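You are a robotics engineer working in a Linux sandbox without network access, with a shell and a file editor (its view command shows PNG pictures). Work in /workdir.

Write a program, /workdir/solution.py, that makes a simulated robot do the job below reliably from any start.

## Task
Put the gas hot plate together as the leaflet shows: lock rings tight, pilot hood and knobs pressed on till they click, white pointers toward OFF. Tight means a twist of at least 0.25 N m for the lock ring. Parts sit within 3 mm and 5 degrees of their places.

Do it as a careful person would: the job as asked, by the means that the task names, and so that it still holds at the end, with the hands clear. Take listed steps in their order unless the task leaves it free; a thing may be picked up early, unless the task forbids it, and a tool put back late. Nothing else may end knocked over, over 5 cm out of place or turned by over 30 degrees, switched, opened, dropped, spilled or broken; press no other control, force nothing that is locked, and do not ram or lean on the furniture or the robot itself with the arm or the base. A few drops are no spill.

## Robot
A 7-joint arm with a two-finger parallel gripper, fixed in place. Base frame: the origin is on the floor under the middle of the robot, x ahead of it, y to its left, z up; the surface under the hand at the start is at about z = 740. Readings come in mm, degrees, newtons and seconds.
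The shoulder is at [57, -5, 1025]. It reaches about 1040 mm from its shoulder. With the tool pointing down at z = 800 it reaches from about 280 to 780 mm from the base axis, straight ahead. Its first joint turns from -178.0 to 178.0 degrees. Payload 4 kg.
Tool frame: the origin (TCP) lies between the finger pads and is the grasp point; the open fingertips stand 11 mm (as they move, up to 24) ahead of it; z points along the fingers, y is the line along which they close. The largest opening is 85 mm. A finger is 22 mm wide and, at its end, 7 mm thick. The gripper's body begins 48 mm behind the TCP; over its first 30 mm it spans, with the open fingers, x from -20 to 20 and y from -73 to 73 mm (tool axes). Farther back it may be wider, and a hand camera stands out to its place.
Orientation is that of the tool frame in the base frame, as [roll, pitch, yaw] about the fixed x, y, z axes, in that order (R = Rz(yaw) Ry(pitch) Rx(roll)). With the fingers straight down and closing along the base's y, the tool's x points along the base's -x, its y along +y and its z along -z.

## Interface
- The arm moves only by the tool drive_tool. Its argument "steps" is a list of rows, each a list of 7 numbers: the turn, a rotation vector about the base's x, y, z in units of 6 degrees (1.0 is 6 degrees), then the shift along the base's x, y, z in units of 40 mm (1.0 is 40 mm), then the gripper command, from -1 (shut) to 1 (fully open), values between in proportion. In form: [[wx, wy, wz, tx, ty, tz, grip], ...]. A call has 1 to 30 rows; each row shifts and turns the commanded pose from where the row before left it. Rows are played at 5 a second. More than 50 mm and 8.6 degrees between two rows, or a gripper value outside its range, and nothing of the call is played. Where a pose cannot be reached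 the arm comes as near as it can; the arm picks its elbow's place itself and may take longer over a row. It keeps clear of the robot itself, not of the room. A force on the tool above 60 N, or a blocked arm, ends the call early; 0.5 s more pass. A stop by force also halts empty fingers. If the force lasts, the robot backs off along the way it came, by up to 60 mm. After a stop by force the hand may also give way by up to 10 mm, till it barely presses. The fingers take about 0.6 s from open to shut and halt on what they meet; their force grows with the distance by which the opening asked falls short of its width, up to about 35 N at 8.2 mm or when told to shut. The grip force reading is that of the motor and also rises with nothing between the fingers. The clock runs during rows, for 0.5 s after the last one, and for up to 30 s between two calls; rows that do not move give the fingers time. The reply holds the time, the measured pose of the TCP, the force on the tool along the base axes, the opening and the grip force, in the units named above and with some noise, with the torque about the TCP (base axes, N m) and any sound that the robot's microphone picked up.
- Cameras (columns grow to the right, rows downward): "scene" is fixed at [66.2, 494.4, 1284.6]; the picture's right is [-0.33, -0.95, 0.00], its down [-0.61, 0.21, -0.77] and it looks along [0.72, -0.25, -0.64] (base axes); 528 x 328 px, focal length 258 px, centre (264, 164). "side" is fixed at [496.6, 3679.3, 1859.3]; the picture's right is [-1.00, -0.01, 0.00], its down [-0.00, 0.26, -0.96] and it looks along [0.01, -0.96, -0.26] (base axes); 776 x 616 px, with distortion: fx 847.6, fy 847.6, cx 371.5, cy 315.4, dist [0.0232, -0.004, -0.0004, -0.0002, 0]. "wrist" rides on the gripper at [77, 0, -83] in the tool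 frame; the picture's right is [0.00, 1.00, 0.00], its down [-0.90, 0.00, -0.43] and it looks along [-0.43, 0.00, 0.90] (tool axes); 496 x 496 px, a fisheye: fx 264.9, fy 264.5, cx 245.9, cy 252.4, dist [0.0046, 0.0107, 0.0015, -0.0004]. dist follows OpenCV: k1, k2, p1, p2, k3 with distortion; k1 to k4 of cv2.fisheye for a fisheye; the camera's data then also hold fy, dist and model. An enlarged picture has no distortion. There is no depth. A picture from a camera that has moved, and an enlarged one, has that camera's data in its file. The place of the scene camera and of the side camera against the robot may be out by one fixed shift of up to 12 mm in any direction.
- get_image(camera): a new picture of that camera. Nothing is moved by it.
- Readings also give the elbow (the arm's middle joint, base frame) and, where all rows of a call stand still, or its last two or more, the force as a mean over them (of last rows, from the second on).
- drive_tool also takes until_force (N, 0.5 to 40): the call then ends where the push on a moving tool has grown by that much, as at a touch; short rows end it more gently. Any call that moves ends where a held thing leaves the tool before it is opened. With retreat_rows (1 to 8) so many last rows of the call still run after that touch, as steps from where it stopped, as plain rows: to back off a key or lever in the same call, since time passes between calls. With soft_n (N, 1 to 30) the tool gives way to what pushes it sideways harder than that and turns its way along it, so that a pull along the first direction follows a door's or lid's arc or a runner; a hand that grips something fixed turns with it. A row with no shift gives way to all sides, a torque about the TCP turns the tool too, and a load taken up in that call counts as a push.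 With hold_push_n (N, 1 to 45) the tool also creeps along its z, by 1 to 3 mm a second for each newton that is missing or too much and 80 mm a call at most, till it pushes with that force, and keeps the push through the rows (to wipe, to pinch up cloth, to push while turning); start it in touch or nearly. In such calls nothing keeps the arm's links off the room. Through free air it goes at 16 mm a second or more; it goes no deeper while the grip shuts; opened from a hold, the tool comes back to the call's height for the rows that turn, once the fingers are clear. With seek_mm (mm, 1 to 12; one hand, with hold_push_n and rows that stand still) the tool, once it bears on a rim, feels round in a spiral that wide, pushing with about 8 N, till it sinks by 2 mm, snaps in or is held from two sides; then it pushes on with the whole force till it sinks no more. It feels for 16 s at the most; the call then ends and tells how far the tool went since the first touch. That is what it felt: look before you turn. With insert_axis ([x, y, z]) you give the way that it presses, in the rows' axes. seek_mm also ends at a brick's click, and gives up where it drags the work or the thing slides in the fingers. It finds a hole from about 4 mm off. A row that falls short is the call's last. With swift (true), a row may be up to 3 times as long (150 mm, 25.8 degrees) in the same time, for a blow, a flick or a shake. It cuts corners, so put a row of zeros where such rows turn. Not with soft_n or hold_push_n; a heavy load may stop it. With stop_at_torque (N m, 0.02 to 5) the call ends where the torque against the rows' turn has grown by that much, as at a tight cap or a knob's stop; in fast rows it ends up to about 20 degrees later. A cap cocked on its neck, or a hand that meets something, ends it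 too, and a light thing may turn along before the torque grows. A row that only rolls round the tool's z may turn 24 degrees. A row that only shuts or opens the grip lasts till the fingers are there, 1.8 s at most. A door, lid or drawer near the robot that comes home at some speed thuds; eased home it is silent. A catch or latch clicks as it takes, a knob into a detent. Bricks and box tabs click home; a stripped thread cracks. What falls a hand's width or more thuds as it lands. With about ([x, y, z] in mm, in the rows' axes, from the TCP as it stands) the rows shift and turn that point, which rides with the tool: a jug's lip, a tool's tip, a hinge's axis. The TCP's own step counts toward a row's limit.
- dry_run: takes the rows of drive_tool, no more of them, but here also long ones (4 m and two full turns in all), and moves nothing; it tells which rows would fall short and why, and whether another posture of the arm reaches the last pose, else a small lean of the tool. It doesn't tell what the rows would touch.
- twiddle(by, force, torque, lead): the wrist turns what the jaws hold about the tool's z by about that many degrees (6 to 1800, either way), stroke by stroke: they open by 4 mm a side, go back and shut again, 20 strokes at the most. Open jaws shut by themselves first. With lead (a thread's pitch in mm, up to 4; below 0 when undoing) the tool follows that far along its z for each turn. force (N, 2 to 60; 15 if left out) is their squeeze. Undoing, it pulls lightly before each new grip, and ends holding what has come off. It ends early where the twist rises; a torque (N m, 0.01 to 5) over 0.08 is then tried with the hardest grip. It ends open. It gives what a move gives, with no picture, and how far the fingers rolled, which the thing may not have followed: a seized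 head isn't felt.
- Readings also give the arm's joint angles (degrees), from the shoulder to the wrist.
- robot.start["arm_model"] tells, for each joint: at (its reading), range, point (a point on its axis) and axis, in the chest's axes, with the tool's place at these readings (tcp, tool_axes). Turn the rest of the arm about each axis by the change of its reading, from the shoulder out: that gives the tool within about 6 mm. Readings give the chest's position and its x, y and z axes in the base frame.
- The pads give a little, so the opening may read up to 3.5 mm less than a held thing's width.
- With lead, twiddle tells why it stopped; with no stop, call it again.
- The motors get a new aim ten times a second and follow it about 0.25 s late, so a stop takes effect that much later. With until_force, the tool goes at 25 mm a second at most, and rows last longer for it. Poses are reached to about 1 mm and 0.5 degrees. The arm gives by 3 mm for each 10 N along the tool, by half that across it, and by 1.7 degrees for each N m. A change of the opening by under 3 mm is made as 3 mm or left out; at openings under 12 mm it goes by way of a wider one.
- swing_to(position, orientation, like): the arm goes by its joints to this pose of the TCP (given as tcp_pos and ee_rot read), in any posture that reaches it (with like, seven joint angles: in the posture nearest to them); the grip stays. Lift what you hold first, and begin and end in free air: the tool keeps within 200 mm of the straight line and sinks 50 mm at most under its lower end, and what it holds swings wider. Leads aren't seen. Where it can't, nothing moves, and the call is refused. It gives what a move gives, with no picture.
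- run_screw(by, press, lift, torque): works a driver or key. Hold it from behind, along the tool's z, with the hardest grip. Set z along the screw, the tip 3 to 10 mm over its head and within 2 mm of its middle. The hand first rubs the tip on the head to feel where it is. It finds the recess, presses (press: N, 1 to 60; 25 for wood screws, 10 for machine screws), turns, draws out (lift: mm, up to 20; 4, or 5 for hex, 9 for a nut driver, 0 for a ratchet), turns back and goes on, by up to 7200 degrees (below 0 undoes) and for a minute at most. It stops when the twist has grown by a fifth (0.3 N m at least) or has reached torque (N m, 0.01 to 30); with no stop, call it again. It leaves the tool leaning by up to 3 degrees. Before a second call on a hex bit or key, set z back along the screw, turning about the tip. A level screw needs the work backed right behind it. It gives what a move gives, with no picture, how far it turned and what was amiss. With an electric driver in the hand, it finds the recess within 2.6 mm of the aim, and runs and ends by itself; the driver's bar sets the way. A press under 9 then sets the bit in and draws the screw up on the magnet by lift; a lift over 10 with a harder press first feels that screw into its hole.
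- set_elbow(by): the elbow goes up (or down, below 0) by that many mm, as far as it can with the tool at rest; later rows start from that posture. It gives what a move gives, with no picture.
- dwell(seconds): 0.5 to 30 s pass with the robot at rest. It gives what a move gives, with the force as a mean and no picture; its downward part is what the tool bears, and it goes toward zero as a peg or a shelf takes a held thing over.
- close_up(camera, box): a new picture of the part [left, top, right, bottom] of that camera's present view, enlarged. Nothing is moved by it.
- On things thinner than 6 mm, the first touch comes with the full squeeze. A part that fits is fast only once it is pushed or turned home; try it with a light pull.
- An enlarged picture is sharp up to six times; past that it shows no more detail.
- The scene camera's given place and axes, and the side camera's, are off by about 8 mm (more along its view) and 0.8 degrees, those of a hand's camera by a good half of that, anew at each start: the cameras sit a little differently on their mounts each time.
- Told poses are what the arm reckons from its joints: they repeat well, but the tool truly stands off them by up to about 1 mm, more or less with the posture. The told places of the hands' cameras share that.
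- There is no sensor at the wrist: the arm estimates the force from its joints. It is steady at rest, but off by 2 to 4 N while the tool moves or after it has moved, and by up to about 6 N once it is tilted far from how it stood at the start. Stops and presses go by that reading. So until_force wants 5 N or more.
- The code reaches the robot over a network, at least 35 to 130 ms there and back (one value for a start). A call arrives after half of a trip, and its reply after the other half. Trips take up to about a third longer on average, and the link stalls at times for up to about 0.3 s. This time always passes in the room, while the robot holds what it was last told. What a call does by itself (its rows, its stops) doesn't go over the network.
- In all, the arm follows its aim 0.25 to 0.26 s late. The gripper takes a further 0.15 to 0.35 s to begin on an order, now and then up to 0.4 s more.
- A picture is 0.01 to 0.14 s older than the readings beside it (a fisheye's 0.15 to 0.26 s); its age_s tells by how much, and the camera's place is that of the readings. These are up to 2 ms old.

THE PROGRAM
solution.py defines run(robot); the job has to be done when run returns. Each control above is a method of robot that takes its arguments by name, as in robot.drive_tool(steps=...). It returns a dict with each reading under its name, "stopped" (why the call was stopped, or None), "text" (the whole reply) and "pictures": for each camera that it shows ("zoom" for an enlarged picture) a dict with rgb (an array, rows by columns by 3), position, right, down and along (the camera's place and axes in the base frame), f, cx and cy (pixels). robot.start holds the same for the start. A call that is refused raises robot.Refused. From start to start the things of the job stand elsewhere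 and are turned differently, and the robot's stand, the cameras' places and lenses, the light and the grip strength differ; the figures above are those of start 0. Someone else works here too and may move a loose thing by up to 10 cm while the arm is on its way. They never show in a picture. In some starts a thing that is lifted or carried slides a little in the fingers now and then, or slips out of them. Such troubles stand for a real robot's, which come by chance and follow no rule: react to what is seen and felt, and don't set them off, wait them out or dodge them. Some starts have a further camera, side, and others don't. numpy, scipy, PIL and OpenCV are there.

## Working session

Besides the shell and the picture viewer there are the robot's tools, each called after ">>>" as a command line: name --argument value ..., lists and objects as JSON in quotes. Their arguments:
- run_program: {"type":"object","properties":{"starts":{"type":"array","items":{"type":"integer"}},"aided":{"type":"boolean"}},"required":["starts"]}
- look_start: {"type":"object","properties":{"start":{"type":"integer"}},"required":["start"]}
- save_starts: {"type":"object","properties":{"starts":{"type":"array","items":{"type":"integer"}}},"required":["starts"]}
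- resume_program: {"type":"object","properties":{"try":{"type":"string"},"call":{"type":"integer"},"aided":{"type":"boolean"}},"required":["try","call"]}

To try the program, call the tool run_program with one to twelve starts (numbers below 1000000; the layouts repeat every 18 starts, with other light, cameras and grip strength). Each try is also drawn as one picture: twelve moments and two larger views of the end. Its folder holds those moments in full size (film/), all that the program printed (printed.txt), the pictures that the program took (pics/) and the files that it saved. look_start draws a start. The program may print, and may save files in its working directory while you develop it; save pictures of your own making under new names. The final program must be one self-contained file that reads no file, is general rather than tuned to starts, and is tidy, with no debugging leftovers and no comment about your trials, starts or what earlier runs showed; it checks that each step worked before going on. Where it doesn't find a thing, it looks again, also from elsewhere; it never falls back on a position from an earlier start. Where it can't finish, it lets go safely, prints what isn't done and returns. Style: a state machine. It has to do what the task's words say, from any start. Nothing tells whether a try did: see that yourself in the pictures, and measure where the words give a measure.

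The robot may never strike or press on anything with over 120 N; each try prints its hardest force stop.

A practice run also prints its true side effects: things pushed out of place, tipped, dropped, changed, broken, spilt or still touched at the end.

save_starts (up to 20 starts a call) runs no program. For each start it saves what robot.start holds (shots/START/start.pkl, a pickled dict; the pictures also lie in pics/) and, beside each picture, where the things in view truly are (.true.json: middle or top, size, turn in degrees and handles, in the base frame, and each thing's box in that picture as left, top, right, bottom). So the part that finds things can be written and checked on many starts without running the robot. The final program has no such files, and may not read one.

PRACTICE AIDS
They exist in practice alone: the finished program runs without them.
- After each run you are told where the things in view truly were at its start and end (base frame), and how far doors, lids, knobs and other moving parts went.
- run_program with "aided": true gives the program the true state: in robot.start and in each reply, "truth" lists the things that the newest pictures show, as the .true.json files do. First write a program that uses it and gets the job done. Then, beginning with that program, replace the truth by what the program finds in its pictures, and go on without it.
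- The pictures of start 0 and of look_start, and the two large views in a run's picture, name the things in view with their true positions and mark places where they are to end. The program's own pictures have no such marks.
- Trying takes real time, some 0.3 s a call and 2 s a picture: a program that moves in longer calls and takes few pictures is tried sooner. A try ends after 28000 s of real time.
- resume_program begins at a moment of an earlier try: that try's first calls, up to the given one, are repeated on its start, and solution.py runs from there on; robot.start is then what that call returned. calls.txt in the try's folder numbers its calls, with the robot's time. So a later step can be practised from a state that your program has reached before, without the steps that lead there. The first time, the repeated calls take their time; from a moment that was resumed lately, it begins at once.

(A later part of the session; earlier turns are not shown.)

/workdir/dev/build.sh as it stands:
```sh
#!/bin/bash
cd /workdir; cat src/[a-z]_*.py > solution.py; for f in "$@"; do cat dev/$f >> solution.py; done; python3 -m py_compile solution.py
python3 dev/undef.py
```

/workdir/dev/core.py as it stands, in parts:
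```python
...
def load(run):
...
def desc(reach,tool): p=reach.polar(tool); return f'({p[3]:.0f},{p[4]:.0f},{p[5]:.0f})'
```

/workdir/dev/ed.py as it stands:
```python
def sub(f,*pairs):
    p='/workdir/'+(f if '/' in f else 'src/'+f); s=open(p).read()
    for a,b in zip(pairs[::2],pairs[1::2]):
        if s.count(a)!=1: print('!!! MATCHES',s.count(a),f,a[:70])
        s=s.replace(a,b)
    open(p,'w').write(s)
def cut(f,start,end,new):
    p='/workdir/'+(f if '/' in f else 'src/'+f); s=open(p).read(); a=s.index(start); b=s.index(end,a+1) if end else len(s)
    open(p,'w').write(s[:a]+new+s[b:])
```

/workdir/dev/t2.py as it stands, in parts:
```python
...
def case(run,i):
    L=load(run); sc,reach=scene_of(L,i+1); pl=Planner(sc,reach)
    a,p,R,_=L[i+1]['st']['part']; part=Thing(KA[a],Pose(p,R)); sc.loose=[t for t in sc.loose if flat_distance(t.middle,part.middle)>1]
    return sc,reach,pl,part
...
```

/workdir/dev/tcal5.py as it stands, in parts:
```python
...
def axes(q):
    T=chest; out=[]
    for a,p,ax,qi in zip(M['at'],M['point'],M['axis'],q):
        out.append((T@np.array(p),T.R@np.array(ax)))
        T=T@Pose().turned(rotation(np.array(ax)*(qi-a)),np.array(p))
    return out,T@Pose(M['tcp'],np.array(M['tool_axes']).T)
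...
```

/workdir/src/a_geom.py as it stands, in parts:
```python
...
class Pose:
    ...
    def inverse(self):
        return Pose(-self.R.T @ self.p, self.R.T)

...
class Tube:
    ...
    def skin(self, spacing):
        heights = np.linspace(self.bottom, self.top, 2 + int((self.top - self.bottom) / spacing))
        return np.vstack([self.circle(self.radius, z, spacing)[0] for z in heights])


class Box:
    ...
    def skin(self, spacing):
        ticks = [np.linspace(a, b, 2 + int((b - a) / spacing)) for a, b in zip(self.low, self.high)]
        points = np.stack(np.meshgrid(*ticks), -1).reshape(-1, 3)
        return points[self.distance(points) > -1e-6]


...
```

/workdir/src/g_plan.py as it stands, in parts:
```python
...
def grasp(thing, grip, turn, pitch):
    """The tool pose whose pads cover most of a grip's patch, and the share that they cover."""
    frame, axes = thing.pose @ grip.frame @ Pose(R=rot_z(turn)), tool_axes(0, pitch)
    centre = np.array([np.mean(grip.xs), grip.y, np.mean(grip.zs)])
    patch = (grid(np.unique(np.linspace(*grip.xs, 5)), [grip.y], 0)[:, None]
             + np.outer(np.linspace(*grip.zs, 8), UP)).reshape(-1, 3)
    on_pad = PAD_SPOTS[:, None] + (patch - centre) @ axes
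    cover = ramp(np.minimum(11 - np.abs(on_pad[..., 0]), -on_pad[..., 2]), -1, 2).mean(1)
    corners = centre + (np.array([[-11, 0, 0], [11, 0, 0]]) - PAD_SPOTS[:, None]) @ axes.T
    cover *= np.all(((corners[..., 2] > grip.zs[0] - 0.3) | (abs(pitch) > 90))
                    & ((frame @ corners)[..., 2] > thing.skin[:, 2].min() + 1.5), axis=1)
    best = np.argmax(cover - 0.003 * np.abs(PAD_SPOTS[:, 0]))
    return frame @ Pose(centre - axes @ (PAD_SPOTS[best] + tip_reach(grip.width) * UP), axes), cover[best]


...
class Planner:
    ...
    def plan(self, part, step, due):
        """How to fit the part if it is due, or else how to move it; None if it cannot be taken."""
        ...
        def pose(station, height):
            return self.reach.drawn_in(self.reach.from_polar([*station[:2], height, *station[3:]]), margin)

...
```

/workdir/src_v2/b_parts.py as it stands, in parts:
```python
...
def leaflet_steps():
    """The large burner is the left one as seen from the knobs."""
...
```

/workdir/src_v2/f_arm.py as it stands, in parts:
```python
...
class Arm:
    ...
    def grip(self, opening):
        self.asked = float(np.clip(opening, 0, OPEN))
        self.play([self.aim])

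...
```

```bash
cd /workdir/dev; python3 - <<'E'
from ed import *
sub('g_plan.py','''    cover *= np.all(((corners[..., 2] > grip.zs[0] - 0.3) | (abs(pitch) > 90))
                    & ((frame @ corners)[..., 2] > thing.skin[:, 2].min() + 1.5), axis=1)
''','''    if abs(pitch) > 90:       # the part is upside down, and has to be laid on its side next
        cover *= np.all(np.sign(axes[0, 2]) * corners[..., 0] < thing.kind.radius - 1.5, axis=1)
    else:
        cover *= np.all(corners[..., 2] > grip.zs[0] - 0.3, axis=1)
    cover *= np.all((frame @ corners)[..., 2] > thing.skin[:, 2].min() + 1.5, axis=1)
''')
E
cat > t8.py <<'E'
from t2 import *
step=leaflet_steps()[0]
for i in (95,101,107,113,119,125)[int(sys.argv[1])::2]:
    L=load('038_start128'); j=next(l['i'] for l in L[i:] if l['tag'].startswith('pick'))
    sc,reach,pl,part=case('038_start128',j-1); sc.loose.append(part); t=time.time()
    p=pl.plan(part,step,True); print(i,p and (p.purpose.name,round(p.target.tilt),round(p.cost,1),round(p.grip.width,1),p.grip.zs,desc(reach,part.pose@p.hold.inverse()),desc(reach,p.target@p.hold.inverse())),round(time.time()-t),flush=True)
E
(timeout 570 python3 t8.py 0 & timeout 570 python3 t8.py 1; wait)
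```

```text
101 ('SET_ASIDE', 90, np.float64(16.6), 18, (-1.5, 18), '(-26,-48,-28)', '(-33,12,69)') 23
95 ('SET_ASIDE', 90, np.float64(17.6), 18, (-1.5, 18), '(-11,-49,-10)', '(-33,12,69)') 25
107 ('SET_ASIDE', 90, np.float64(16.6), 18, (-1.5, 18), '(-26,-48,-29)', '(-33,12,69)') 23
113 ('SET_ASIDE', 90, np.float64(21.2), 18, (-1.5, 18), '(-47,-29,-58)', '(-27,-22,130)') 26
125 ('SET_ASIDE', 90, np.float64(20.3), 18, (-1.5, 18), '(-44,-2,92)', '(-37,-26,-55)') 22
119 ('SET_ASIDE', 90, np.float64(17.6), 18, (-1.5, 18), '(48,-24,61)', '(-33,12,69)') 24
```

```bash
cd /workdir/dev; ./build.sh dbg.py; cat summ.py
```

```text
import sys,glob,re
for d in sorted(glob.glob('/workdir/runs/'+sys.argv[1]+'*')):
    L=open(d+'/out.txt').read().split('\n'); print('==',d.split('/')[-1],[l for l in L if l.startswith('FINISH')][-1:] )
    st=''; pecks=[]; n=0
    for l in L:
        if re.match('[A-Z]',l):
            if st.startswith('SEAT'): pecks.append(st.split('#')[0].split()[-1][:2]+str(n))
            st=l; n=0
            if l.startswith(('PRESS','SET_ASIDE','Traceback')) or (l.startswith('SURVEY') and 'hood' not in l): print('  ',l)
        elif 'feel' in l: n+=1
        elif 'TROUBLE' in l: print('  ',st.split(' t=')[0],'|',l.split('|')[0].split('; the comm')[0][11:130])
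        elif 'heard' in l and 'snap' not in l: print('  ',st.split(' t=')[0],l.strip()[:130])
        elif 'pic' in l:
            m=re.search(r' s(\d\.\d+)',l); e=re.search(r'err \[(.*?)\]',l)
            if float(m.group(1))<float(sys.argv[2] if len(sys.argv)>2 else .45) or (e and max(abs(float(x)) for x in e.group(1).split())>2.6): print('  ',st.split(' ')[0],re.sub(r'\s+',' ',l)[:150])
        elif 'Error' in l: print(l)
    print('   pecks',' '.join(pecks))
```

>>> run_program --starts '[136,137,138,139,140,141,142,143,144,145,146,147]' --aided true

```text
start 136: the program ran to its end; ended at 841 s after 449 calls; force stops 0; side effects: none; picture: runs/039_start136/film.png
truly, at the start (base frame, mm): gas hot plate middle [488.0, -438.0, 786.0], turned -140.0 degrees; drip bowl middle [607.0, -80.0, 748.0], turned -139.0 degrees; large burner head middle [235.0, -412.0, 752.0], turned -135.0 degrees; large burner cap middle [407.0, -238.0, 747.0], turned -145.0 degrees; pan grate middle [730.0, -240.0, 771.0], turned 20.0 degrees; drip bowl middle [201.0, -556.0, 748.0], turned -112.0 degrees; small burner head middle [502.0, -168.0, 752.0], turned -119.0 degrees; small burner cap middle [287.0, -357.0, 747.0], turned 15.0 degrees; pan grate middle [295.0, -716.0, 771.0], turned -40.0 degrees; lock ring middle [915.0, -176.0, 746.0], turned 58.0 degrees; gas knob middle [731.0, -8.0, 753.0], turned -150.0 degrees; lock ring middle [17.0, -690.0, 746.0], turned -94.0 degrees; gas knob middle [116.0, -720.0, 753.0], turned -61.0 degrees; pilot hood middle [332.0, -291.0, 749.0], turned -13.0 degrees
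truly, at the end (base frame, mm): gas hot plate middle [488.0, -438.0, 786.0], turned -140.0 degrees; drip bowl middle [571.0, -392.0, 818.0], turned -175.0 degrees; large burner head middle [570.0, -392.0, 832.0], turned -110.0 degrees; large burner cap middle [570.0, -392.0, 844.0], turned -150.0 degrees; pan grate middle [569.0, -392.0, 833.0], turned -50.0 degrees; drip bowl middle [429.0, -511.0, 818.0], turned -100.0 degrees; small burner head middle [429.0, -510.0, 832.0], turned -154.0 degrees; small burner cap middle [429.0, -510.0, 844.0], turned 25.0 degrees; pan grate middle [428.0, -510.0, 833.0], turned -50.0 degrees; lock ring middle [570.0, -392.0, 819.0], turned 19.0 degrees; gas knob middle [498.0, -307.0, 827.0], turned -140.0 degrees; lock ring middle [429.0, -511.0, 819.0], turned -70.0 degrees; gas knob middle [357.0, -425.0, 827.0], turned -140.0 degrees; pilot hood middle [499.0, -452.0, 825.0], turned 130.0 degrees
The hot plate is put together.

start 137: the program ran to its end; ended at 975 s after 515 calls; force stops 0; side effects: none; picture: runs/039_start137/film.png
truly, at the start (base frame, mm): gas hot plate middle [660.0, 40.0, 786.0], turned -90.0 degrees; drip bowl middle [524.0, 367.0, 748.0], turned 28.0 degrees; large burner head middle [443.0, -380.0, 752.0], turned 32.0 degrees; large burner cap middle [474.0, 128.0, 747.0], turned 4.0 degrees; pan grate middle [754.0, 337.0, 771.0], turned 6.0 degrees; drip bowl middle [608.0, -451.0, 748.0], turned -129.0 degrees; small burner head middle [452.0, 227.0, 752.0], turned -99.0 degrees; small burner cap middle [480.0, 15.0, 747.0], turned -3.0 degrees; pan grate middle [670.0, -247.0, 771.0], turned -87.0 degrees; lock ring middle [482.0, 533.0, 746.0], turned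 -83.0 degrees; gas knob middle [690.0, 549.0, 753.0], turned -139.0 degrees; lock ring middle [503.0, -272.0, 746.0], turned -106.0 degrees; gas knob middle [457.0, -113.0, 753.0], turned -63.0 degrees; pilot hood middle [537.0, -172.0, 749.0], turned -50.0 degrees
truly, at the end (base frame, mm): gas hot plate middle [660.0, 40.0, 786.0], turned -90.0 degrees; drip bowl middle [678.0, 133.0, 818.0], turned -1.0 degrees; large burner head middle [679.0, 132.0, 832.0], turned 93.0 degrees; large burner cap middle [680.0, 132.0, 844.0], turned 4.0 degrees; pan grate middle [679.0, 132.0, 833.0], turned 0.0 degrees; drip bowl middle [679.0, -52.0, 818.0], turned -85.0 degrees; small burner head middle [679.0, -52.0, 832.0], turned -128.0 degrees; small burner cap middle [679.0, -52.0, 844.0], turned -3.0 degrees; pan grate middle [679.0, -52.0, 833.0], turned -90.0 degrees; lock ring middle [678.0, -52.0, 819.0], turned -152.0 degrees; gas knob middle [566.0, -51.0, 827.0], turned -91.0 degrees; lock ring middle [679.0, 132.0, 819.0], turned -80.0 degrees; gas knob middle [567.0, 133.0, 827.0], turned -90.0 degrees; pilot hood middle [678.0, 40.0, 825.0], turned -163.0 degrees
The hot plate is put together.

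start 138: the program ran to its end; ended at 793 s after 444 calls; force stops 0; side effects: none; picture: runs/039_start138/film.png
truly, at the start (base frame, mm): gas hot plate middle [608.0, -65.0, 786.0], turned -97.0 degrees; drip bowl middle [449.0, 238.0, 748.0], turned -90.0 degrees; large burner head middle [392.0, -181.0, 752.0], turned -107.0 degrees; large burner cap middle [392.0, 11.0, 747.0], turned -177.0 degrees; pan grate middle [682.0, 260.0, 771.0], turned 146.0 degrees; drip bowl middle [471.0, -345.0, 748.0], turned -95.0 degrees; small burner head middle [367.0, 112.0, 752.0], turned 7.0 degrees; small burner cap middle [407.0, -95.0, 747.0], turned 118.0 degrees; pan grate middle [740.0, -380.0, 771.0], turned -118.0 degrees; lock ring middle [649.0, 483.0, 746.0], turned 38.0 degrees; gas knob middle [417.0, 365.0, 753.0], turned 20.0 degrees; lock ring middle [412.0, -539.0, 746.0], turned -110.0 degrees; gas knob middle [575.0, -490.0, 753.0], turned 155.0 degrees; pilot hood middle [426.0, 136.0, 749.0], turned -104.0 degrees
truly, at the end (base frame, mm): gas hot plate middle [608.0, -65.0, 786.0], turned -97.0 degrees; drip bowl middle [637.0, 25.0, 818.0], turned -126.0 degrees; large burner head middle [637.0, 23.0, 832.0], turned -70.0 degrees; large burner cap middle [637.0, 23.0, 844.0], turned -168.0 degrees; pan grate middle [636.0, 24.0, 833.0], turned 83.0 degrees; drip bowl middle [615.0, -159.0, 818.0], turned -73.0 degrees; small burner head middle [614.0, -159.0, 832.0], turned -31.0 degrees; small burner cap middle [614.0, -159.0, 844.0], turned 107.0 degrees; pan grate middle [614.0, -159.0, 833.0], turned -97.0 degrees; lock ring middle [637.0, 24.0, 819.0], turned -18.0 degrees; gas knob middle [525.0, 37.0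, 827.0], turned -97.0 degrees; lock ring middle [614.0, -159.0, 819.0], turned -89.0 degrees; gas knob middle [503.0, -145.0, 827.0], turned -97.0 degrees; pilot hood middle [625.0, -68.0, 825.0], turned 173.0 degrees
The hot plate is put together.

start 139: the program ran to its end; ended at 925 s after 476 calls; force stops 0; side effects: none; picture: runs/039_start139/film.png
truly, at the start (base frame, mm): gas hot plate middle [614.0, 312.0, 786.0], turned -51.0 degrees; drip bowl middle [295.0, 411.0, 748.0], turned -52.0 degrees; large burner head middle [541.0, 60.0, 752.0], turned -21.0 degrees; large burner cap middle [423.0, 197.0, 747.0], turned 103.0 degrees; pan grate middle [422.0, 607.0, 771.0], turned 124.0 degrees; drip bowl middle [746.0, 55.0, 748.0], turned -41.0 degrees; small burner head middle [361.0, 289.0, 752.0], turned -93.0 degrees; small burner cap middle [500.0, 141.0, 747.0], turned -16.0 degrees; pan grate middle [901.0, 173.0, 771.0], turned 122.0 degrees; lock ring middle [271.0, 644.0, 746.0], turned 132.0 degrees; gas knob middle [236.0, 523.0, 753.0], turned -167.0 degrees; lock ring middle [991.0, -39.0, 746.0], turned 83.0 degrees; gas knob middle [654.0, -41.0, 753.0], turned -106.0 degrees; pilot hood middle [277.0, 287.0, 749.0], turned -115.0 degrees
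truly, at the end (base frame, mm): gas hot plate middle [614.0, 312.0, 786.0], turned -51.0 degrees; drip bowl middle [570.0, 395.0, 818.0], turned -73.0 degrees; large burner head middle [570.0, 395.0, 832.0], turned 19.0 degrees; large burner cap middle [570.0, 396.0, 844.0], turned 112.0 degrees; pan grate middle [570.0, 395.0, 833.0], turned 129.0 degrees; drip bowl middle [686.0, 251.0, 818.0], turned -15.0 degrees; small burner head middle [687.0, 253.0, 832.0], turned -113.0 degrees; small burner cap middle [687.0, 253.0, 844.0], turned -7.0 degrees; pan grate middle [687.0, 253.0, 833.0], turned 129.0 degrees; lock ring middle [570.0, 394.0, 819.0], turned 143.0 degrees; gas knob middle [483.0, 324.0, 827.0], turned -51.0 degrees; lock ring middle [686.0, 252.0, 819.0], turned 89.0 degrees; gas knob middle [600.0, 181.0, 827.0], turned -51.0 degrees; pilot hood middle [628.0, 323.0, 825.0], turned -156.0 degrees
PICK: the pan grate is not where it was
The hot plate is put together.

start 140: the program ran to its end; ended at 908 s after 498 calls; force stops 0; side effects: none; picture: runs/039_start140/film.png
truly, at the start (base frame, mm): gas hot plate middle [611.0, -52.0, 786.0], turned -89.0 degrees; drip bowl middle [418.0, 257.0, 748.0], turned -88.0 degrees; large burner head middle [401.0, -181.0, 752.0], turned -81.0 degrees; large burner cap middle [402.0, 64.0, 747.0], turned -41.0 degrees; pan grate middle [666.0, 234.0, 771.0], turned 167.0 degrees; drip bowl middle [443.0, -339.0, 748.0], turned -95.0 degrees; small burner head middle [529.0, 250.0, 752.0], turned -140.0 degrees; small burner cap middle [439.0, -52.0, 747.0], turned -31.0 degrees; pan grate middle [670.0, -351.0, 771.0], turned 154.0 degrees; lock ring middle [508.0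, 383.0, 746.0], turned -65.0 degrees; gas knob middle [428.0, 421.0, 753.0], turned 68.0 degrees; lock ring middle [484.0, -457.0, 746.0], turned -110.0 degrees; gas knob middle [401.0, -468.0, 753.0], turned 154.0 degrees; pilot hood middle [522.0, 168.0, 749.0], turned 136.0 degrees
truly, at the end (base frame, mm): gas hot plate middle [611.0, -52.0, 786.0], turned -89.0 degrees; drip bowl middle [630.0, -144.0, 818.0], turned -132.0 degrees; large burner head middle [629.0, 40.0, 832.0], turned -50.0 degrees; large burner cap middle [629.0, 40.0, 844.0], turned -56.0 degrees; pan grate middle [628.0, 40.0, 833.0], turned -180.0 degrees; drip bowl middle [628.0, 40.0, 818.0], turned -19.0 degrees; small burner head middle [630.0, -144.0, 832.0], turned -155.0 degrees; small burner cap middle [631.0, -144.0, 844.0], turned -45.0 degrees; pan grate middle [630.0, -144.0, 833.0], turned -180.0 degrees; lock ring middle [628.0, 40.0, 819.0], turned -131.0 degrees; gas knob middle [516.0, 39.0, 827.0], turned -90.0 degrees; lock ring middle [630.0, -144.0, 819.0], turned -96.0 degrees; gas knob middle [518.0, -145.0, 827.0], turned -90.0 degrees; pilot hood middle [629.0, -52.0, 825.0], turned -163.0 degrees
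PICK: the large burner cap is not where it was
The hot plate is put together.

start 141: the program ran to its end; ended at 919 s after 512 calls; force stops 0; side effects: none; picture: runs/039_start141/film.png
truly, at the start (base frame, mm): gas hot plate middle [595.0, 26.0, 786.0], turned 91.0 degrees; drip bowl middle [432.0, 316.0, 748.0], turned -93.0 degrees; large burner head middle [393.0, -165.0, 752.0], turned -176.0 degrees; large burner cap middle [416.0, -3.0, 747.0], turned -90.0 degrees; pan grate middle [750.0, 360.0, 771.0], turned 161.0 degrees; drip bowl middle [450.0, -307.0, 748.0], turned -11.0 degrees; small burner head middle [422.0, 142.0, 752.0], turned 33.0 degrees; small burner cap middle [402.0, -84.0, 747.0], turned 94.0 degrees; pan grate middle [685.0, -285.0, 771.0], turned 96.0 degrees; lock ring middle [564.0, 333.0, 746.0], turned 11.0 degrees; gas knob middle [572.0, 471.0, 753.0], turned -64.0 degrees; lock ring middle [440.0, -430.0, 746.0], turned 33.0 degrees; gas knob middle [526.0, -480.0, 753.0], turned 9.0 degrees; pilot hood middle [363.0, -8.0, 749.0], turned 6.0 degrees
truly, at the end (base frame, mm): gas hot plate middle [595.0, 26.0, 786.0], turned 91.0 degrees; drip bowl middle [576.0, 118.0, 818.0], turned -122.0 degrees; large burner head middle [579.0, -66.0, 832.0], turned -160.0 degrees; large burner cap middle [579.0, -66.0, 844.0], turned -104.0 degrees; pan grate middle [577.0, 118.0, 833.0], turned 91.0 degrees; drip bowl middle [579.0, -67.0, 818.0], turned 20.0 degrees; small burner head middle [576.0, 118.0, 832.0], turned 85.0 degrees; small burner cap middle [577.0, 118.0, 844.0], turned 125.0 degrees; pan grate middle [579.0, -66.0, 833.0], turned 91.0 degrees; lock ring middle [576.0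, 118.0, 819.0], turned -16.0 degrees; gas knob middle [688.0, 120.0, 827.0], turned 91.0 degrees; gas knob middle [691.0, -64.0, 827.0], turned 91.0 degrees; pilot hood middle [577.0, 26.0, 825.0], turned 80.0 degrees
The hot plate is put together.

start 142: the program ran to its end; ended at 943 s after 509 calls; force stops 0; side effects: none; picture: runs/039_start142/film.png
truly, at the start (base frame, mm): gas hot plate middle [731.0, 111.0, 786.0], turned -86.0 degrees; drip bowl middle [518.0, 307.0, 748.0], turned 89.0 degrees; large burner head middle [682.0, -129.0, 752.0], turned 81.0 degrees; large burner cap middle [543.0, 140.0, 747.0], turned -68.0 degrees; pan grate middle [730.0, 400.0, 771.0], turned -90.0 degrees; drip bowl middle [552.0, -242.0, 748.0], turned -97.0 degrees; small burner head middle [518.0, 415.0, 752.0], turned -116.0 degrees; small burner cap middle [548.0, -63.0, 747.0], turned -11.0 degrees; pan grate middle [841.0, -254.0, 771.0], turned 140.0 degrees; lock ring middle [656.0, 561.0, 746.0], turned 82.0 degrees; gas knob middle [611.0, 437.0, 753.0], turned -25.0 degrees; lock ring middle [495.0, -378.0, 746.0], turned -146.0 degrees; gas knob middle [617.0, -397.0, 753.0], turned 40.0 degrees
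truly, at the end (base frame, mm): gas hot plate middle [732.0, 111.0, 786.0], turned -86.0 degrees; drip bowl middle [742.0, 204.0, 818.0], turned 92.0 degrees; large burner head middle [743.0, 204.0, 832.0], turned 174.0 degrees; large burner cap middle [744.0, 204.0, 844.0], turned -64.0 degrees; pan grate middle [757.0, 21.0, 833.0], turned -86.0 degrees; drip bowl middle [755.0, 20.0, 818.0], turned -91.0 degrees; small burner head middle [756.0, 21.0, 832.0], turned -157.0 degrees; small burner cap middle [757.0, 21.0, 844.0], turned -7.0 degrees; pan grate middle [743.0, 203.0, 833.0], turned -176.0 degrees; lock ring middle [743.0, 204.0, 819.0], turned 27.0 degrees; gas knob middle [644.0, 13.0, 827.0], turned -86.0 degrees; lock ring middle [756.0, 20.0, 819.0], turned -116.0 degrees; gas knob middle [632.0, 196.0, 827.0], turned -86.0 degrees; pilot hood middle [750.0, 112.0, 825.0], turned -96.0 degrees
PICK: the gas knob is not where it was
The hot plate is put together.

start 143: the program ran to its end; ended at 899 s after 500 calls; force stops 0; side effects: none; picture: runs/039_start143/film.png
truly, at the start (base frame, mm): gas hot plate middle [706.0, 105.0, 786.0], turned -92.0 degrees; drip bowl middle [579.0, 406.0, 748.0], turned -95.0 degrees; large burner head middle [631.0, -290.0, 752.0], turned 85.0 degrees; large burner cap middle [518.0, 150.0, 747.0], turned 48.0 degrees; pan grate middle [775.0, 424.0, 771.0], turned -37.0 degrees; drip bowl middle [615.0, -168.0, 748.0], turned -104.0 degrees; small burner head middle [507.0, 262.0, 752.0], turned 58.0 degrees; small burner cap middle [519.0, -20.0, 747.0], turned 179.0 degrees; pan grate middle [788.0, -307.0, 771.0], turned -91.0 degrees; lock ring middle [698.0, 577.0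, 746.0], turned 170.0 degrees; gas knob middle [498.0, 522.0, 753.0], turned -175.0 degrees; lock ring middle [529.0, -303.0, 746.0], turned -175.0 degrees; gas knob middle [760.0, -122.0, 753.0], turned -81.0 degrees; pilot hood middle [483.0, 359.0, 749.0], turned -134.0 degrees
truly, at the end (base frame, mm): gas hot plate middle [706.0, 105.0, 786.0], turned -92.0 degrees; drip bowl middle [727.0, 197.0, 818.0], turned -98.0 degrees; large burner head middle [727.0, 197.0, 832.0], turned 129.0 degrees; large burner cap middle [727.0, 197.0, 844.0], turned 46.0 degrees; pan grate middle [721.0, 13.0, 833.0], turned -91.0 degrees; drip bowl middle [721.0, 12.0, 818.0], turned -76.0 degrees; small burner head middle [721.0, 13.0, 832.0], turned 27.0 degrees; small burner cap middle [722.0, 14.0, 844.0], turned 178.0 degrees; pan grate middle [725.0, 198.0, 833.0], turned -92.0 degrees; lock ring middle [726.0, 197.0, 819.0], turned 131.0 degrees; gas knob middle [609.0, 16.0, 827.0], turned -91.0 degrees; lock ring middle [721.0, 13.0, 819.0], turned -164.0 degrees; gas knob middle [614.0, 200.0, 827.0], turned -92.0 degrees; pilot hood middle [724.0, 105.0, 825.0], turned -167.0 degrees
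The hot plate is put together.

start 144: the program ran to its end; ended at 1114 s after 660 calls; force stops 0; side effects: none; picture: runs/039_start144/film.png
truly, at the start (base frame, mm): gas hot plate middle [691.0, 48.0, 786.0], turned -86.0 degrees; drip bowl middle [535.0, 330.0, 748.0], turned -87.0 degrees; large burner head middle [498.0, -112.0, 752.0], turned -151.0 degrees; large burner cap middle [502.0, 143.0, 747.0], turned -104.0 degrees; pan grate middle [757.0, 435.0, 771.0], turned -18.0 degrees; drip bowl middle [565.0, -241.0, 748.0], turned -174.0 degrees; small burner head middle [480.0, 223.0, 752.0], turned -89.0 degrees; small burner cap middle [508.0, -10.0, 747.0], turned -126.0 degrees; pan grate middle [733.0, -246.0, 771.0], turned -89.0 degrees; lock ring middle [536.0, 476.0, 746.0], turned 120.0 degrees; gas knob middle [605.0, 462.0, 753.0], turned -2.0 degrees; lock ring middle [515.0, -486.0, 746.0], turned -108.0 degrees; gas knob middle [781.0, -392.0, 753.0], turned 37.0 degrees; pilot hood middle [745.0, 307.0, 749.0], turned 167.0 degrees
truly, at the end (base frame, mm): gas hot plate middle [691.0, 48.0, 786.0], turned -86.0 degrees; drip bowl middle [717.0, -43.0, 818.0], turned -158.0 degrees; large burner head middle [703.0, 141.0, 832.0], turned -148.0 degrees; large burner cap middle [704.0, 141.0, 844.0], turned -100.0 degrees; pan grate middle [704.0, 141.0, 833.0], turned -86.0 degrees; drip bowl middle [704.0, 140.0, 818.0], turned -111.0 degrees; small burner head middle [716.0, -43.0, 832.0], turned -130.0 degrees; small burner cap middle [717.0, -42.0, 844.0], turned -136.0 degrees; pan grate middle [716.0, -42.0, 833.0], turned -86.0 degrees; lock ring middle [703.0, 141.0, 819.0], turned 65.0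 degrees; gas knob middle [591.0, 133.0, 827.0], turned -85.0 degrees; lock ring middle [716.0, -43.0, 819.0], turned -89.0 degrees; gas knob middle [604.0, -51.0, 827.0], turned -86.0 degrees; pilot hood middle [709.0, 49.0, 825.0], turned 168.0 degrees
SEAT: the lock ring does not go onto its place
PICK: the gas knob is not where it was
The hot plate is put together.

start 145: the program ran to its end; ended at 836 s after 474 calls; force stops 0; side effects: none; picture: runs/039_start145/film.png
truly, at the start (base frame, mm): gas hot plate middle [602.0, -4.0, 786.0], turned -90.0 degrees; drip bowl middle [398.0, 301.0, 748.0], turned 89.0 degrees; large burner head middle [420.0, -179.0, 752.0], turned -96.0 degrees; large burner cap middle [519.0, 258.0, 747.0], turned -52.0 degrees; pan grate middle [673.0, 320.0, 771.0], turned 23.0 degrees; drip bowl middle [481.0, -289.0, 748.0], turned -91.0 degrees; small burner head middle [429.0, 417.0, 752.0], turned 1.0 degrees; small burner cap middle [419.0, -8.0, 747.0], turned -147.0 degrees; pan grate middle [677.0, -329.0, 771.0], turned -165.0 degrees; lock ring middle [475.0, 488.0, 746.0], turned 114.0 degrees; gas knob middle [573.0, 472.0, 753.0], turned -64.0 degrees; lock ring middle [430.0, -440.0, 746.0], turned -44.0 degrees; gas knob middle [624.0, -491.0, 753.0], turned -151.0 degrees; pilot hood middle [400.0, -71.0, 749.0], turned 96.0 degrees
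truly, at the end (base frame, mm): gas hot plate middle [602.0, -4.0, 786.0], turned -90.0 degrees; drip bowl middle [621.0, 88.0, 818.0], turned 57.0 degrees; large burner head middle [621.0, 89.0, 832.0], turned -66.0 degrees; large burner cap middle [621.0, 89.0, 844.0], turned -99.0 degrees; pan grate middle [621.0, 89.0, 833.0], turned 0.0 degrees; drip bowl middle [620.0, -97.0, 818.0], turned -62.0 degrees; small burner head middle [621.0, -95.0, 832.0], turned -59.0 degrees; small burner cap middle [622.0, -95.0, 844.0], turned -161.0 degrees; pan grate middle [620.0, -96.0, 833.0], turned 180.0 degrees; lock ring middle [621.0, 88.0, 819.0], turned 71.0 degrees; gas knob middle [509.0, 89.0, 827.0], turned -90.0 degrees; lock ring middle [620.0, -96.0, 819.0], turned -33.0 degrees; gas knob middle [508.0, -95.0, 827.0], turned -90.0 degrees; pilot hood middle [620.0, -4.0, 825.0], turned 165.0 degrees
PICK: the large burner cap is not where it was
The hot plate is put together.

start 146: the program ran to its end; ended at 934 s after 518 calls; force stops 0; side effects: none; picture: runs/039_start146/film.png
truly, at the start (base frame, mm): gas hot plate middle [720.0, -11.0, 786.0], turned -93.0 degrees; drip bowl middle [523.0, 297.0, 748.0], turned -84.0 degrees; large burner head middle [490.0, -99.0, 752.0], turned -18.0 degrees; large burner cap middle [478.0, 46.0, 747.0], turned -149.0 degrees; pan grate middle [761.0, 294.0, 771.0], turned 27.0 degrees; drip bowl middle [507.0, -325.0, 748.0], turned -92.0 degrees; small burner head middle [522.0, 183.0, 752.0], turned 91.0 degrees; small burner cap middle [630.0, -250.0, 747.0], turned -120.0 degrees; pan grate middle [802.0, -321.0, 771.0], turned 2.0 degrees; lock ring middle [604.0,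 429.0, 746.0], turned 61.0 degrees; gas knob middle [820.0, 439.0, 753.0], turned 121.0 degrees; lock ring middle [556.0, -488.0, 746.0], turned 171.0 degrees; gas knob middle [498.0, -179.0, 753.0], turned -61.0 degrees; pilot hood middle [559.0, 58.0, 749.0], turned -115.0 degrees
truly, at the end (base frame, mm): gas hot plate middle [720.0, -11.0, 786.0], turned -93.0 degrees; drip bowl middle [744.0, 80.0, 818.0], turned -100.0 degrees; large burner head middle [743.0, 80.0, 832.0], turned 9.0 degrees; large burner cap middle [743.0, 80.0, 844.0], turned -138.0 degrees; pan grate middle [733.0, -104.0, 833.0], turned -3.0 degrees; drip bowl middle [733.0, -104.0, 818.0], turned -65.0 degrees; small burner head middle [733.0, -104.0, 832.0], turned 73.0 degrees; small burner cap middle [733.0, -103.0, 844.0], turned -99.0 degrees; pan grate middle [743.0, 79.0, 833.0], turned -3.0 degrees; lock ring middle [743.0, 80.0, 819.0], turned 9.0 degrees; gas knob middle [621.0, -98.0, 827.0], turned -93.0 degrees; lock ring middle [733.0, -104.0, 819.0], turned -162.0 degrees; gas knob middle [631.0, 86.0, 827.0], turned -93.0 degrees; pilot hood middle [738.0, -12.0, 825.0], turned 120.0 degrees
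The hot plate is put together.

start 147: the program ran to its end; ended at 900 s after 487 calls; force stops 0; side effects: none; picture: runs/039_start147/film.png
truly, at the start (base frame, mm): gas hot plate middle [688.0, 56.0, 786.0], turned -84.0 degrees; drip bowl middle [541.0, 361.0, 748.0], turned -99.0 degrees; large burner head middle [449.0, -100.0, 752.0], turned -88.0 degrees; large burner cap middle [424.0, 156.0, 747.0], turned 180.0 degrees; pan grate middle [728.0, 404.0, 771.0], turned 166.0 degrees; drip bowl middle [503.0, -235.0, 748.0], turned -90.0 degrees; small burner head middle [444.0, 248.0, 752.0], turned -84.0 degrees; small burner cap middle [502.0, 31.0, 747.0], turned 84.0 degrees; pan grate middle [794.0, -287.0, 771.0], turned 118.0 degrees; lock ring middle [470.0, 525.0, 746.0], turned 50.0 degrees; gas knob middle [565.0, 476.0, 753.0], turned -96.0 degrees; lock ring middle [446.0, -359.0, 746.0], turned -156.0 degrees; gas knob middle [621.0, -415.0, 753.0], turned -167.0 degrees
truly, at the end (base frame, mm): gas hot plate middle [688.0, 56.0, 786.0], turned -84.0 degrees; drip bowl middle [697.0, 150.0, 818.0], turned -124.0 degrees; large burner head middle [697.0, 149.0, 832.0], turned -67.0 degrees; large burner cap middle [697.0, 149.0, 844.0], turned 156.0 degrees; pan grate middle [696.0, 149.0, 833.0], turned -174.0 degrees; drip bowl middle [717.0, -33.0, 818.0], turned -68.0 degrees; small burner head middle [717.0, -34.0, 832.0], turned -122.0 degrees; small burner cap middle [717.0, -34.0, 844.0], turned 75.0 degrees; pan grate middle [716.0, -34.0, 833.0], turned -173.0 degrees; lock ring middle [696.0, 150.0, 819.0], turned -1.0 degrees; gas knob middle [585.0, 137.0, 827.0], turned -84.0 degrees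; lock ring middle [716.0, -33.0, 819.0], turned -135.0 degrees; gas knob middle [605.0, -45.0, 827.0], turned -83.0 degrees; pilot hood middle [706.0, 58.0, 825.0], turned 169.0 degrees
The hot plate is put together.
```

```bash
cd /workdir/dev && python3 summ.py 039 2>&1 | tail -40; cat build.sh; wc -l ../src/*.py; ls ../runs | tail -15
```

```text
   SET_ASIDE lock ring #320 t=435.3
   CHECK  pic 77 end s0.09 d [ 0.1 -0.3 -0.1] turn [0. 0. 0.] tilt 179.8 
   CHECK  pic 85 end s0.07 d [-0.2 -0. -0. ] turn [-0. -0. 0.] tilt 180.0 
   CHECK  pic 93 head s0.18 d [0.1 1.1 0. ] turn [-0. 0. -0.] tilt 0.0 err [0.1 1.5 0.3] true yaw -148.0 tilt 0 foot 820.0
   CHECK  pic 93 peg s0.02 d [0. 0. 0.] turn [-0. 0. 0.] tilt 180.0 
   CHECK  pic 101 head s0.30 d [ 0.2 -0.5 0. ] turn [ 0. -0. -0.] tilt 0.0 err [0.4 0.3 0.3] true yaw -130.0 tilt 0 foot 820.0
   CHECK  pic 101 peg s0.01 d [ 0. -0. 0.] turn [-0. 0. -0.] tilt 180.0 
   PICK  pic 121 knob s0.03 d [ 0.1 0. -0. ] turn [ 0. 0. -0.1] tilt 0.0 err [-27. -87.8 0.7] true yaw 9.0 tilt 0 foot 740.0
   PICK gas knob #578 | the gas knob is not where it was 
   SEAT  pic 128 stem s0.40 d [ 0.3 -0.3 0. ] turn [-0. -0. -0.] tilt 0.0 
   pecks ho1 bo1 bo1 ri20 ri1 ri1 he1 he1 ca1 ca1 gr1 gr1 kn1 kn1
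== 039_start145 ['FINISH  #472 t=833.1']
   CHECK  pic 56 end s0.05 d [ 0.1 -0.1 -0. ] turn [ 0. 0. -0.] tilt 179.7 
   CHECK  pic 64 end s0.05 d [-0.1 0. -0. ] turn [-0. -0. -0.] tilt 179.9 
   PICK  pic 68 cap s0.04 d [-0.6 -0.1 0. ] turn [-0. 0. -0.] tilt 0.0 err [58.2 7.6 -0.4] true yaw -54.0 tilt 0 foot 740.0
   PICK large burner cap #277 | the large burner cap is not where it was 
   CHECK  pic 77 head s0.19 d [1.3 0.3 0. ] turn [ 0. 0. -0.] tilt 0.0 err [ 1.2 -0. -0.5] true yaw -66.0 tilt 0 foot 820.0
   CHECK  pic 77 peg s0.00 d [0. 0. 0.] turn [-0. 0. -0.] tilt 180.0 
   CHECK  pic 85 head s0.23 d [0.6 0.4 0. ] turn [-0. -0. -0.] tilt 0.0 err [ 0.2 0.1 -0.5] true yaw -59.0 tilt 0 foot 820.0
   CHECK  pic 85 peg s0.00 d [-0. 0. -0.] turn [-0. -0. -0.] tilt 180.0 
   pecks ho2 bo1 bo1 ri2 ri1 he1 he1 ca1 ca1 gr1 gr1 kn1 kn1
== 039_start146 ['FINISH  #516 t=930.1']
   SET_ASIDE pilot hood #72 t=129.4
   CHECK  pic 66 end s0.07 d [-0. -0.2 -0.1] turn [ 0. -0. -0.] tilt 179.9 
   CHECK  pic 74 end s0.05 d [-0.1 0. -0. ] turn [-0. -0. -0.] tilt 180.0 
   CHECK  pic 82 head s0.21 d [0. 1.8 0. ] turn [-0. 0. -0.] tilt 0.0 err [-0.2 1.5 -0.1] true yaw 9.0 tilt 0 foot 820.0
   CHECK  pic 82 peg s0.00 d [0. 0. 0.] turn [0. 0. 0.] tilt 180.0 
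   CHECK  pic 90 head s0.28 d [-0.2 0.4 0. ] turn [ 0. -0. -0.] tilt 0.0 err [-0.8 0.3 -0.1] true yaw 73.0 tilt 0 foot 820.0
   CHECK  pic 90 peg s0.00 d [0. 0. 0.] turn [0. 0. 0.] tilt 180.0 
   SET_ASIDE gas knob #474 t=868.3
   pecks ho1 bo3 bo1 ri1 ri1 he1 he1 ca1 ca1 gr1 gr1 kn1 kn1
== 039_start147 ['FINISH  #485 t=896.3']
   SET_ASIDE pilot hood #55 t=106.7
   CHECK  pic 60 end s0.04 d [-0. -0. -0.] turn [ 0. -0. -0.] tilt 179.7 
   CHECK  pic 68 end s0.03 d [ 0. 0.1 -0. ] turn [-0. 0. -0.] tilt 179.9 
   CHECK  pic 76 head s0.24 d [0.5 0.6 0. ] turn [-0. 0. 0.] tilt 0.0 err [-0.2 0.9 0.1] true yaw -67.0 tilt 0 foot 820.0
   CHECK  pic 76 peg s0.00 d [0. 0. 0.] turn [-0. 0. 0.] tilt 180.0 
   CHECK  pic 84 head s0.26 d [ 0. -0.3 0. ] turn [-0. -0. -0.] tilt 0.0 err [-0.6 0.2 0.1] true yaw -122.0 tilt 0 foot 820.0
   CHECK  pic 84 peg s0.00 d [0. 0. 0.] turn [0. 0. 0.] tilt 180.0 
   pecks ho1 bo1 bo1 ri2 ri1 he1 he1 ca1 ca1 gr1 gr1 kn1 kn1
#!/bin/bash
cd /workdir; cat src/[a-z]_*.py > solution.py; for f in "$@"; do cat dev/$f >> solution.py; done; python3 -m py_compile solution.py
python3 dev/undef.py
   214 ../src/a_geom.py
   207 ../src/b_parts.py
   227 ../src/c_vision.py
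    90 ../src/d_plate.py
   225 ../src/e_find.py
   241 ../src/f_arm.py
   412 ../src/g_plan.py
   560 ../src/h_job.py
  2176 total
038_start120
038_start128
038_start133
039_start136
039_start137
039_start138
039_start139
039_start140
039_start141
039_start142
039_start143
039_start144
039_start145
039_start146
039_start147
```

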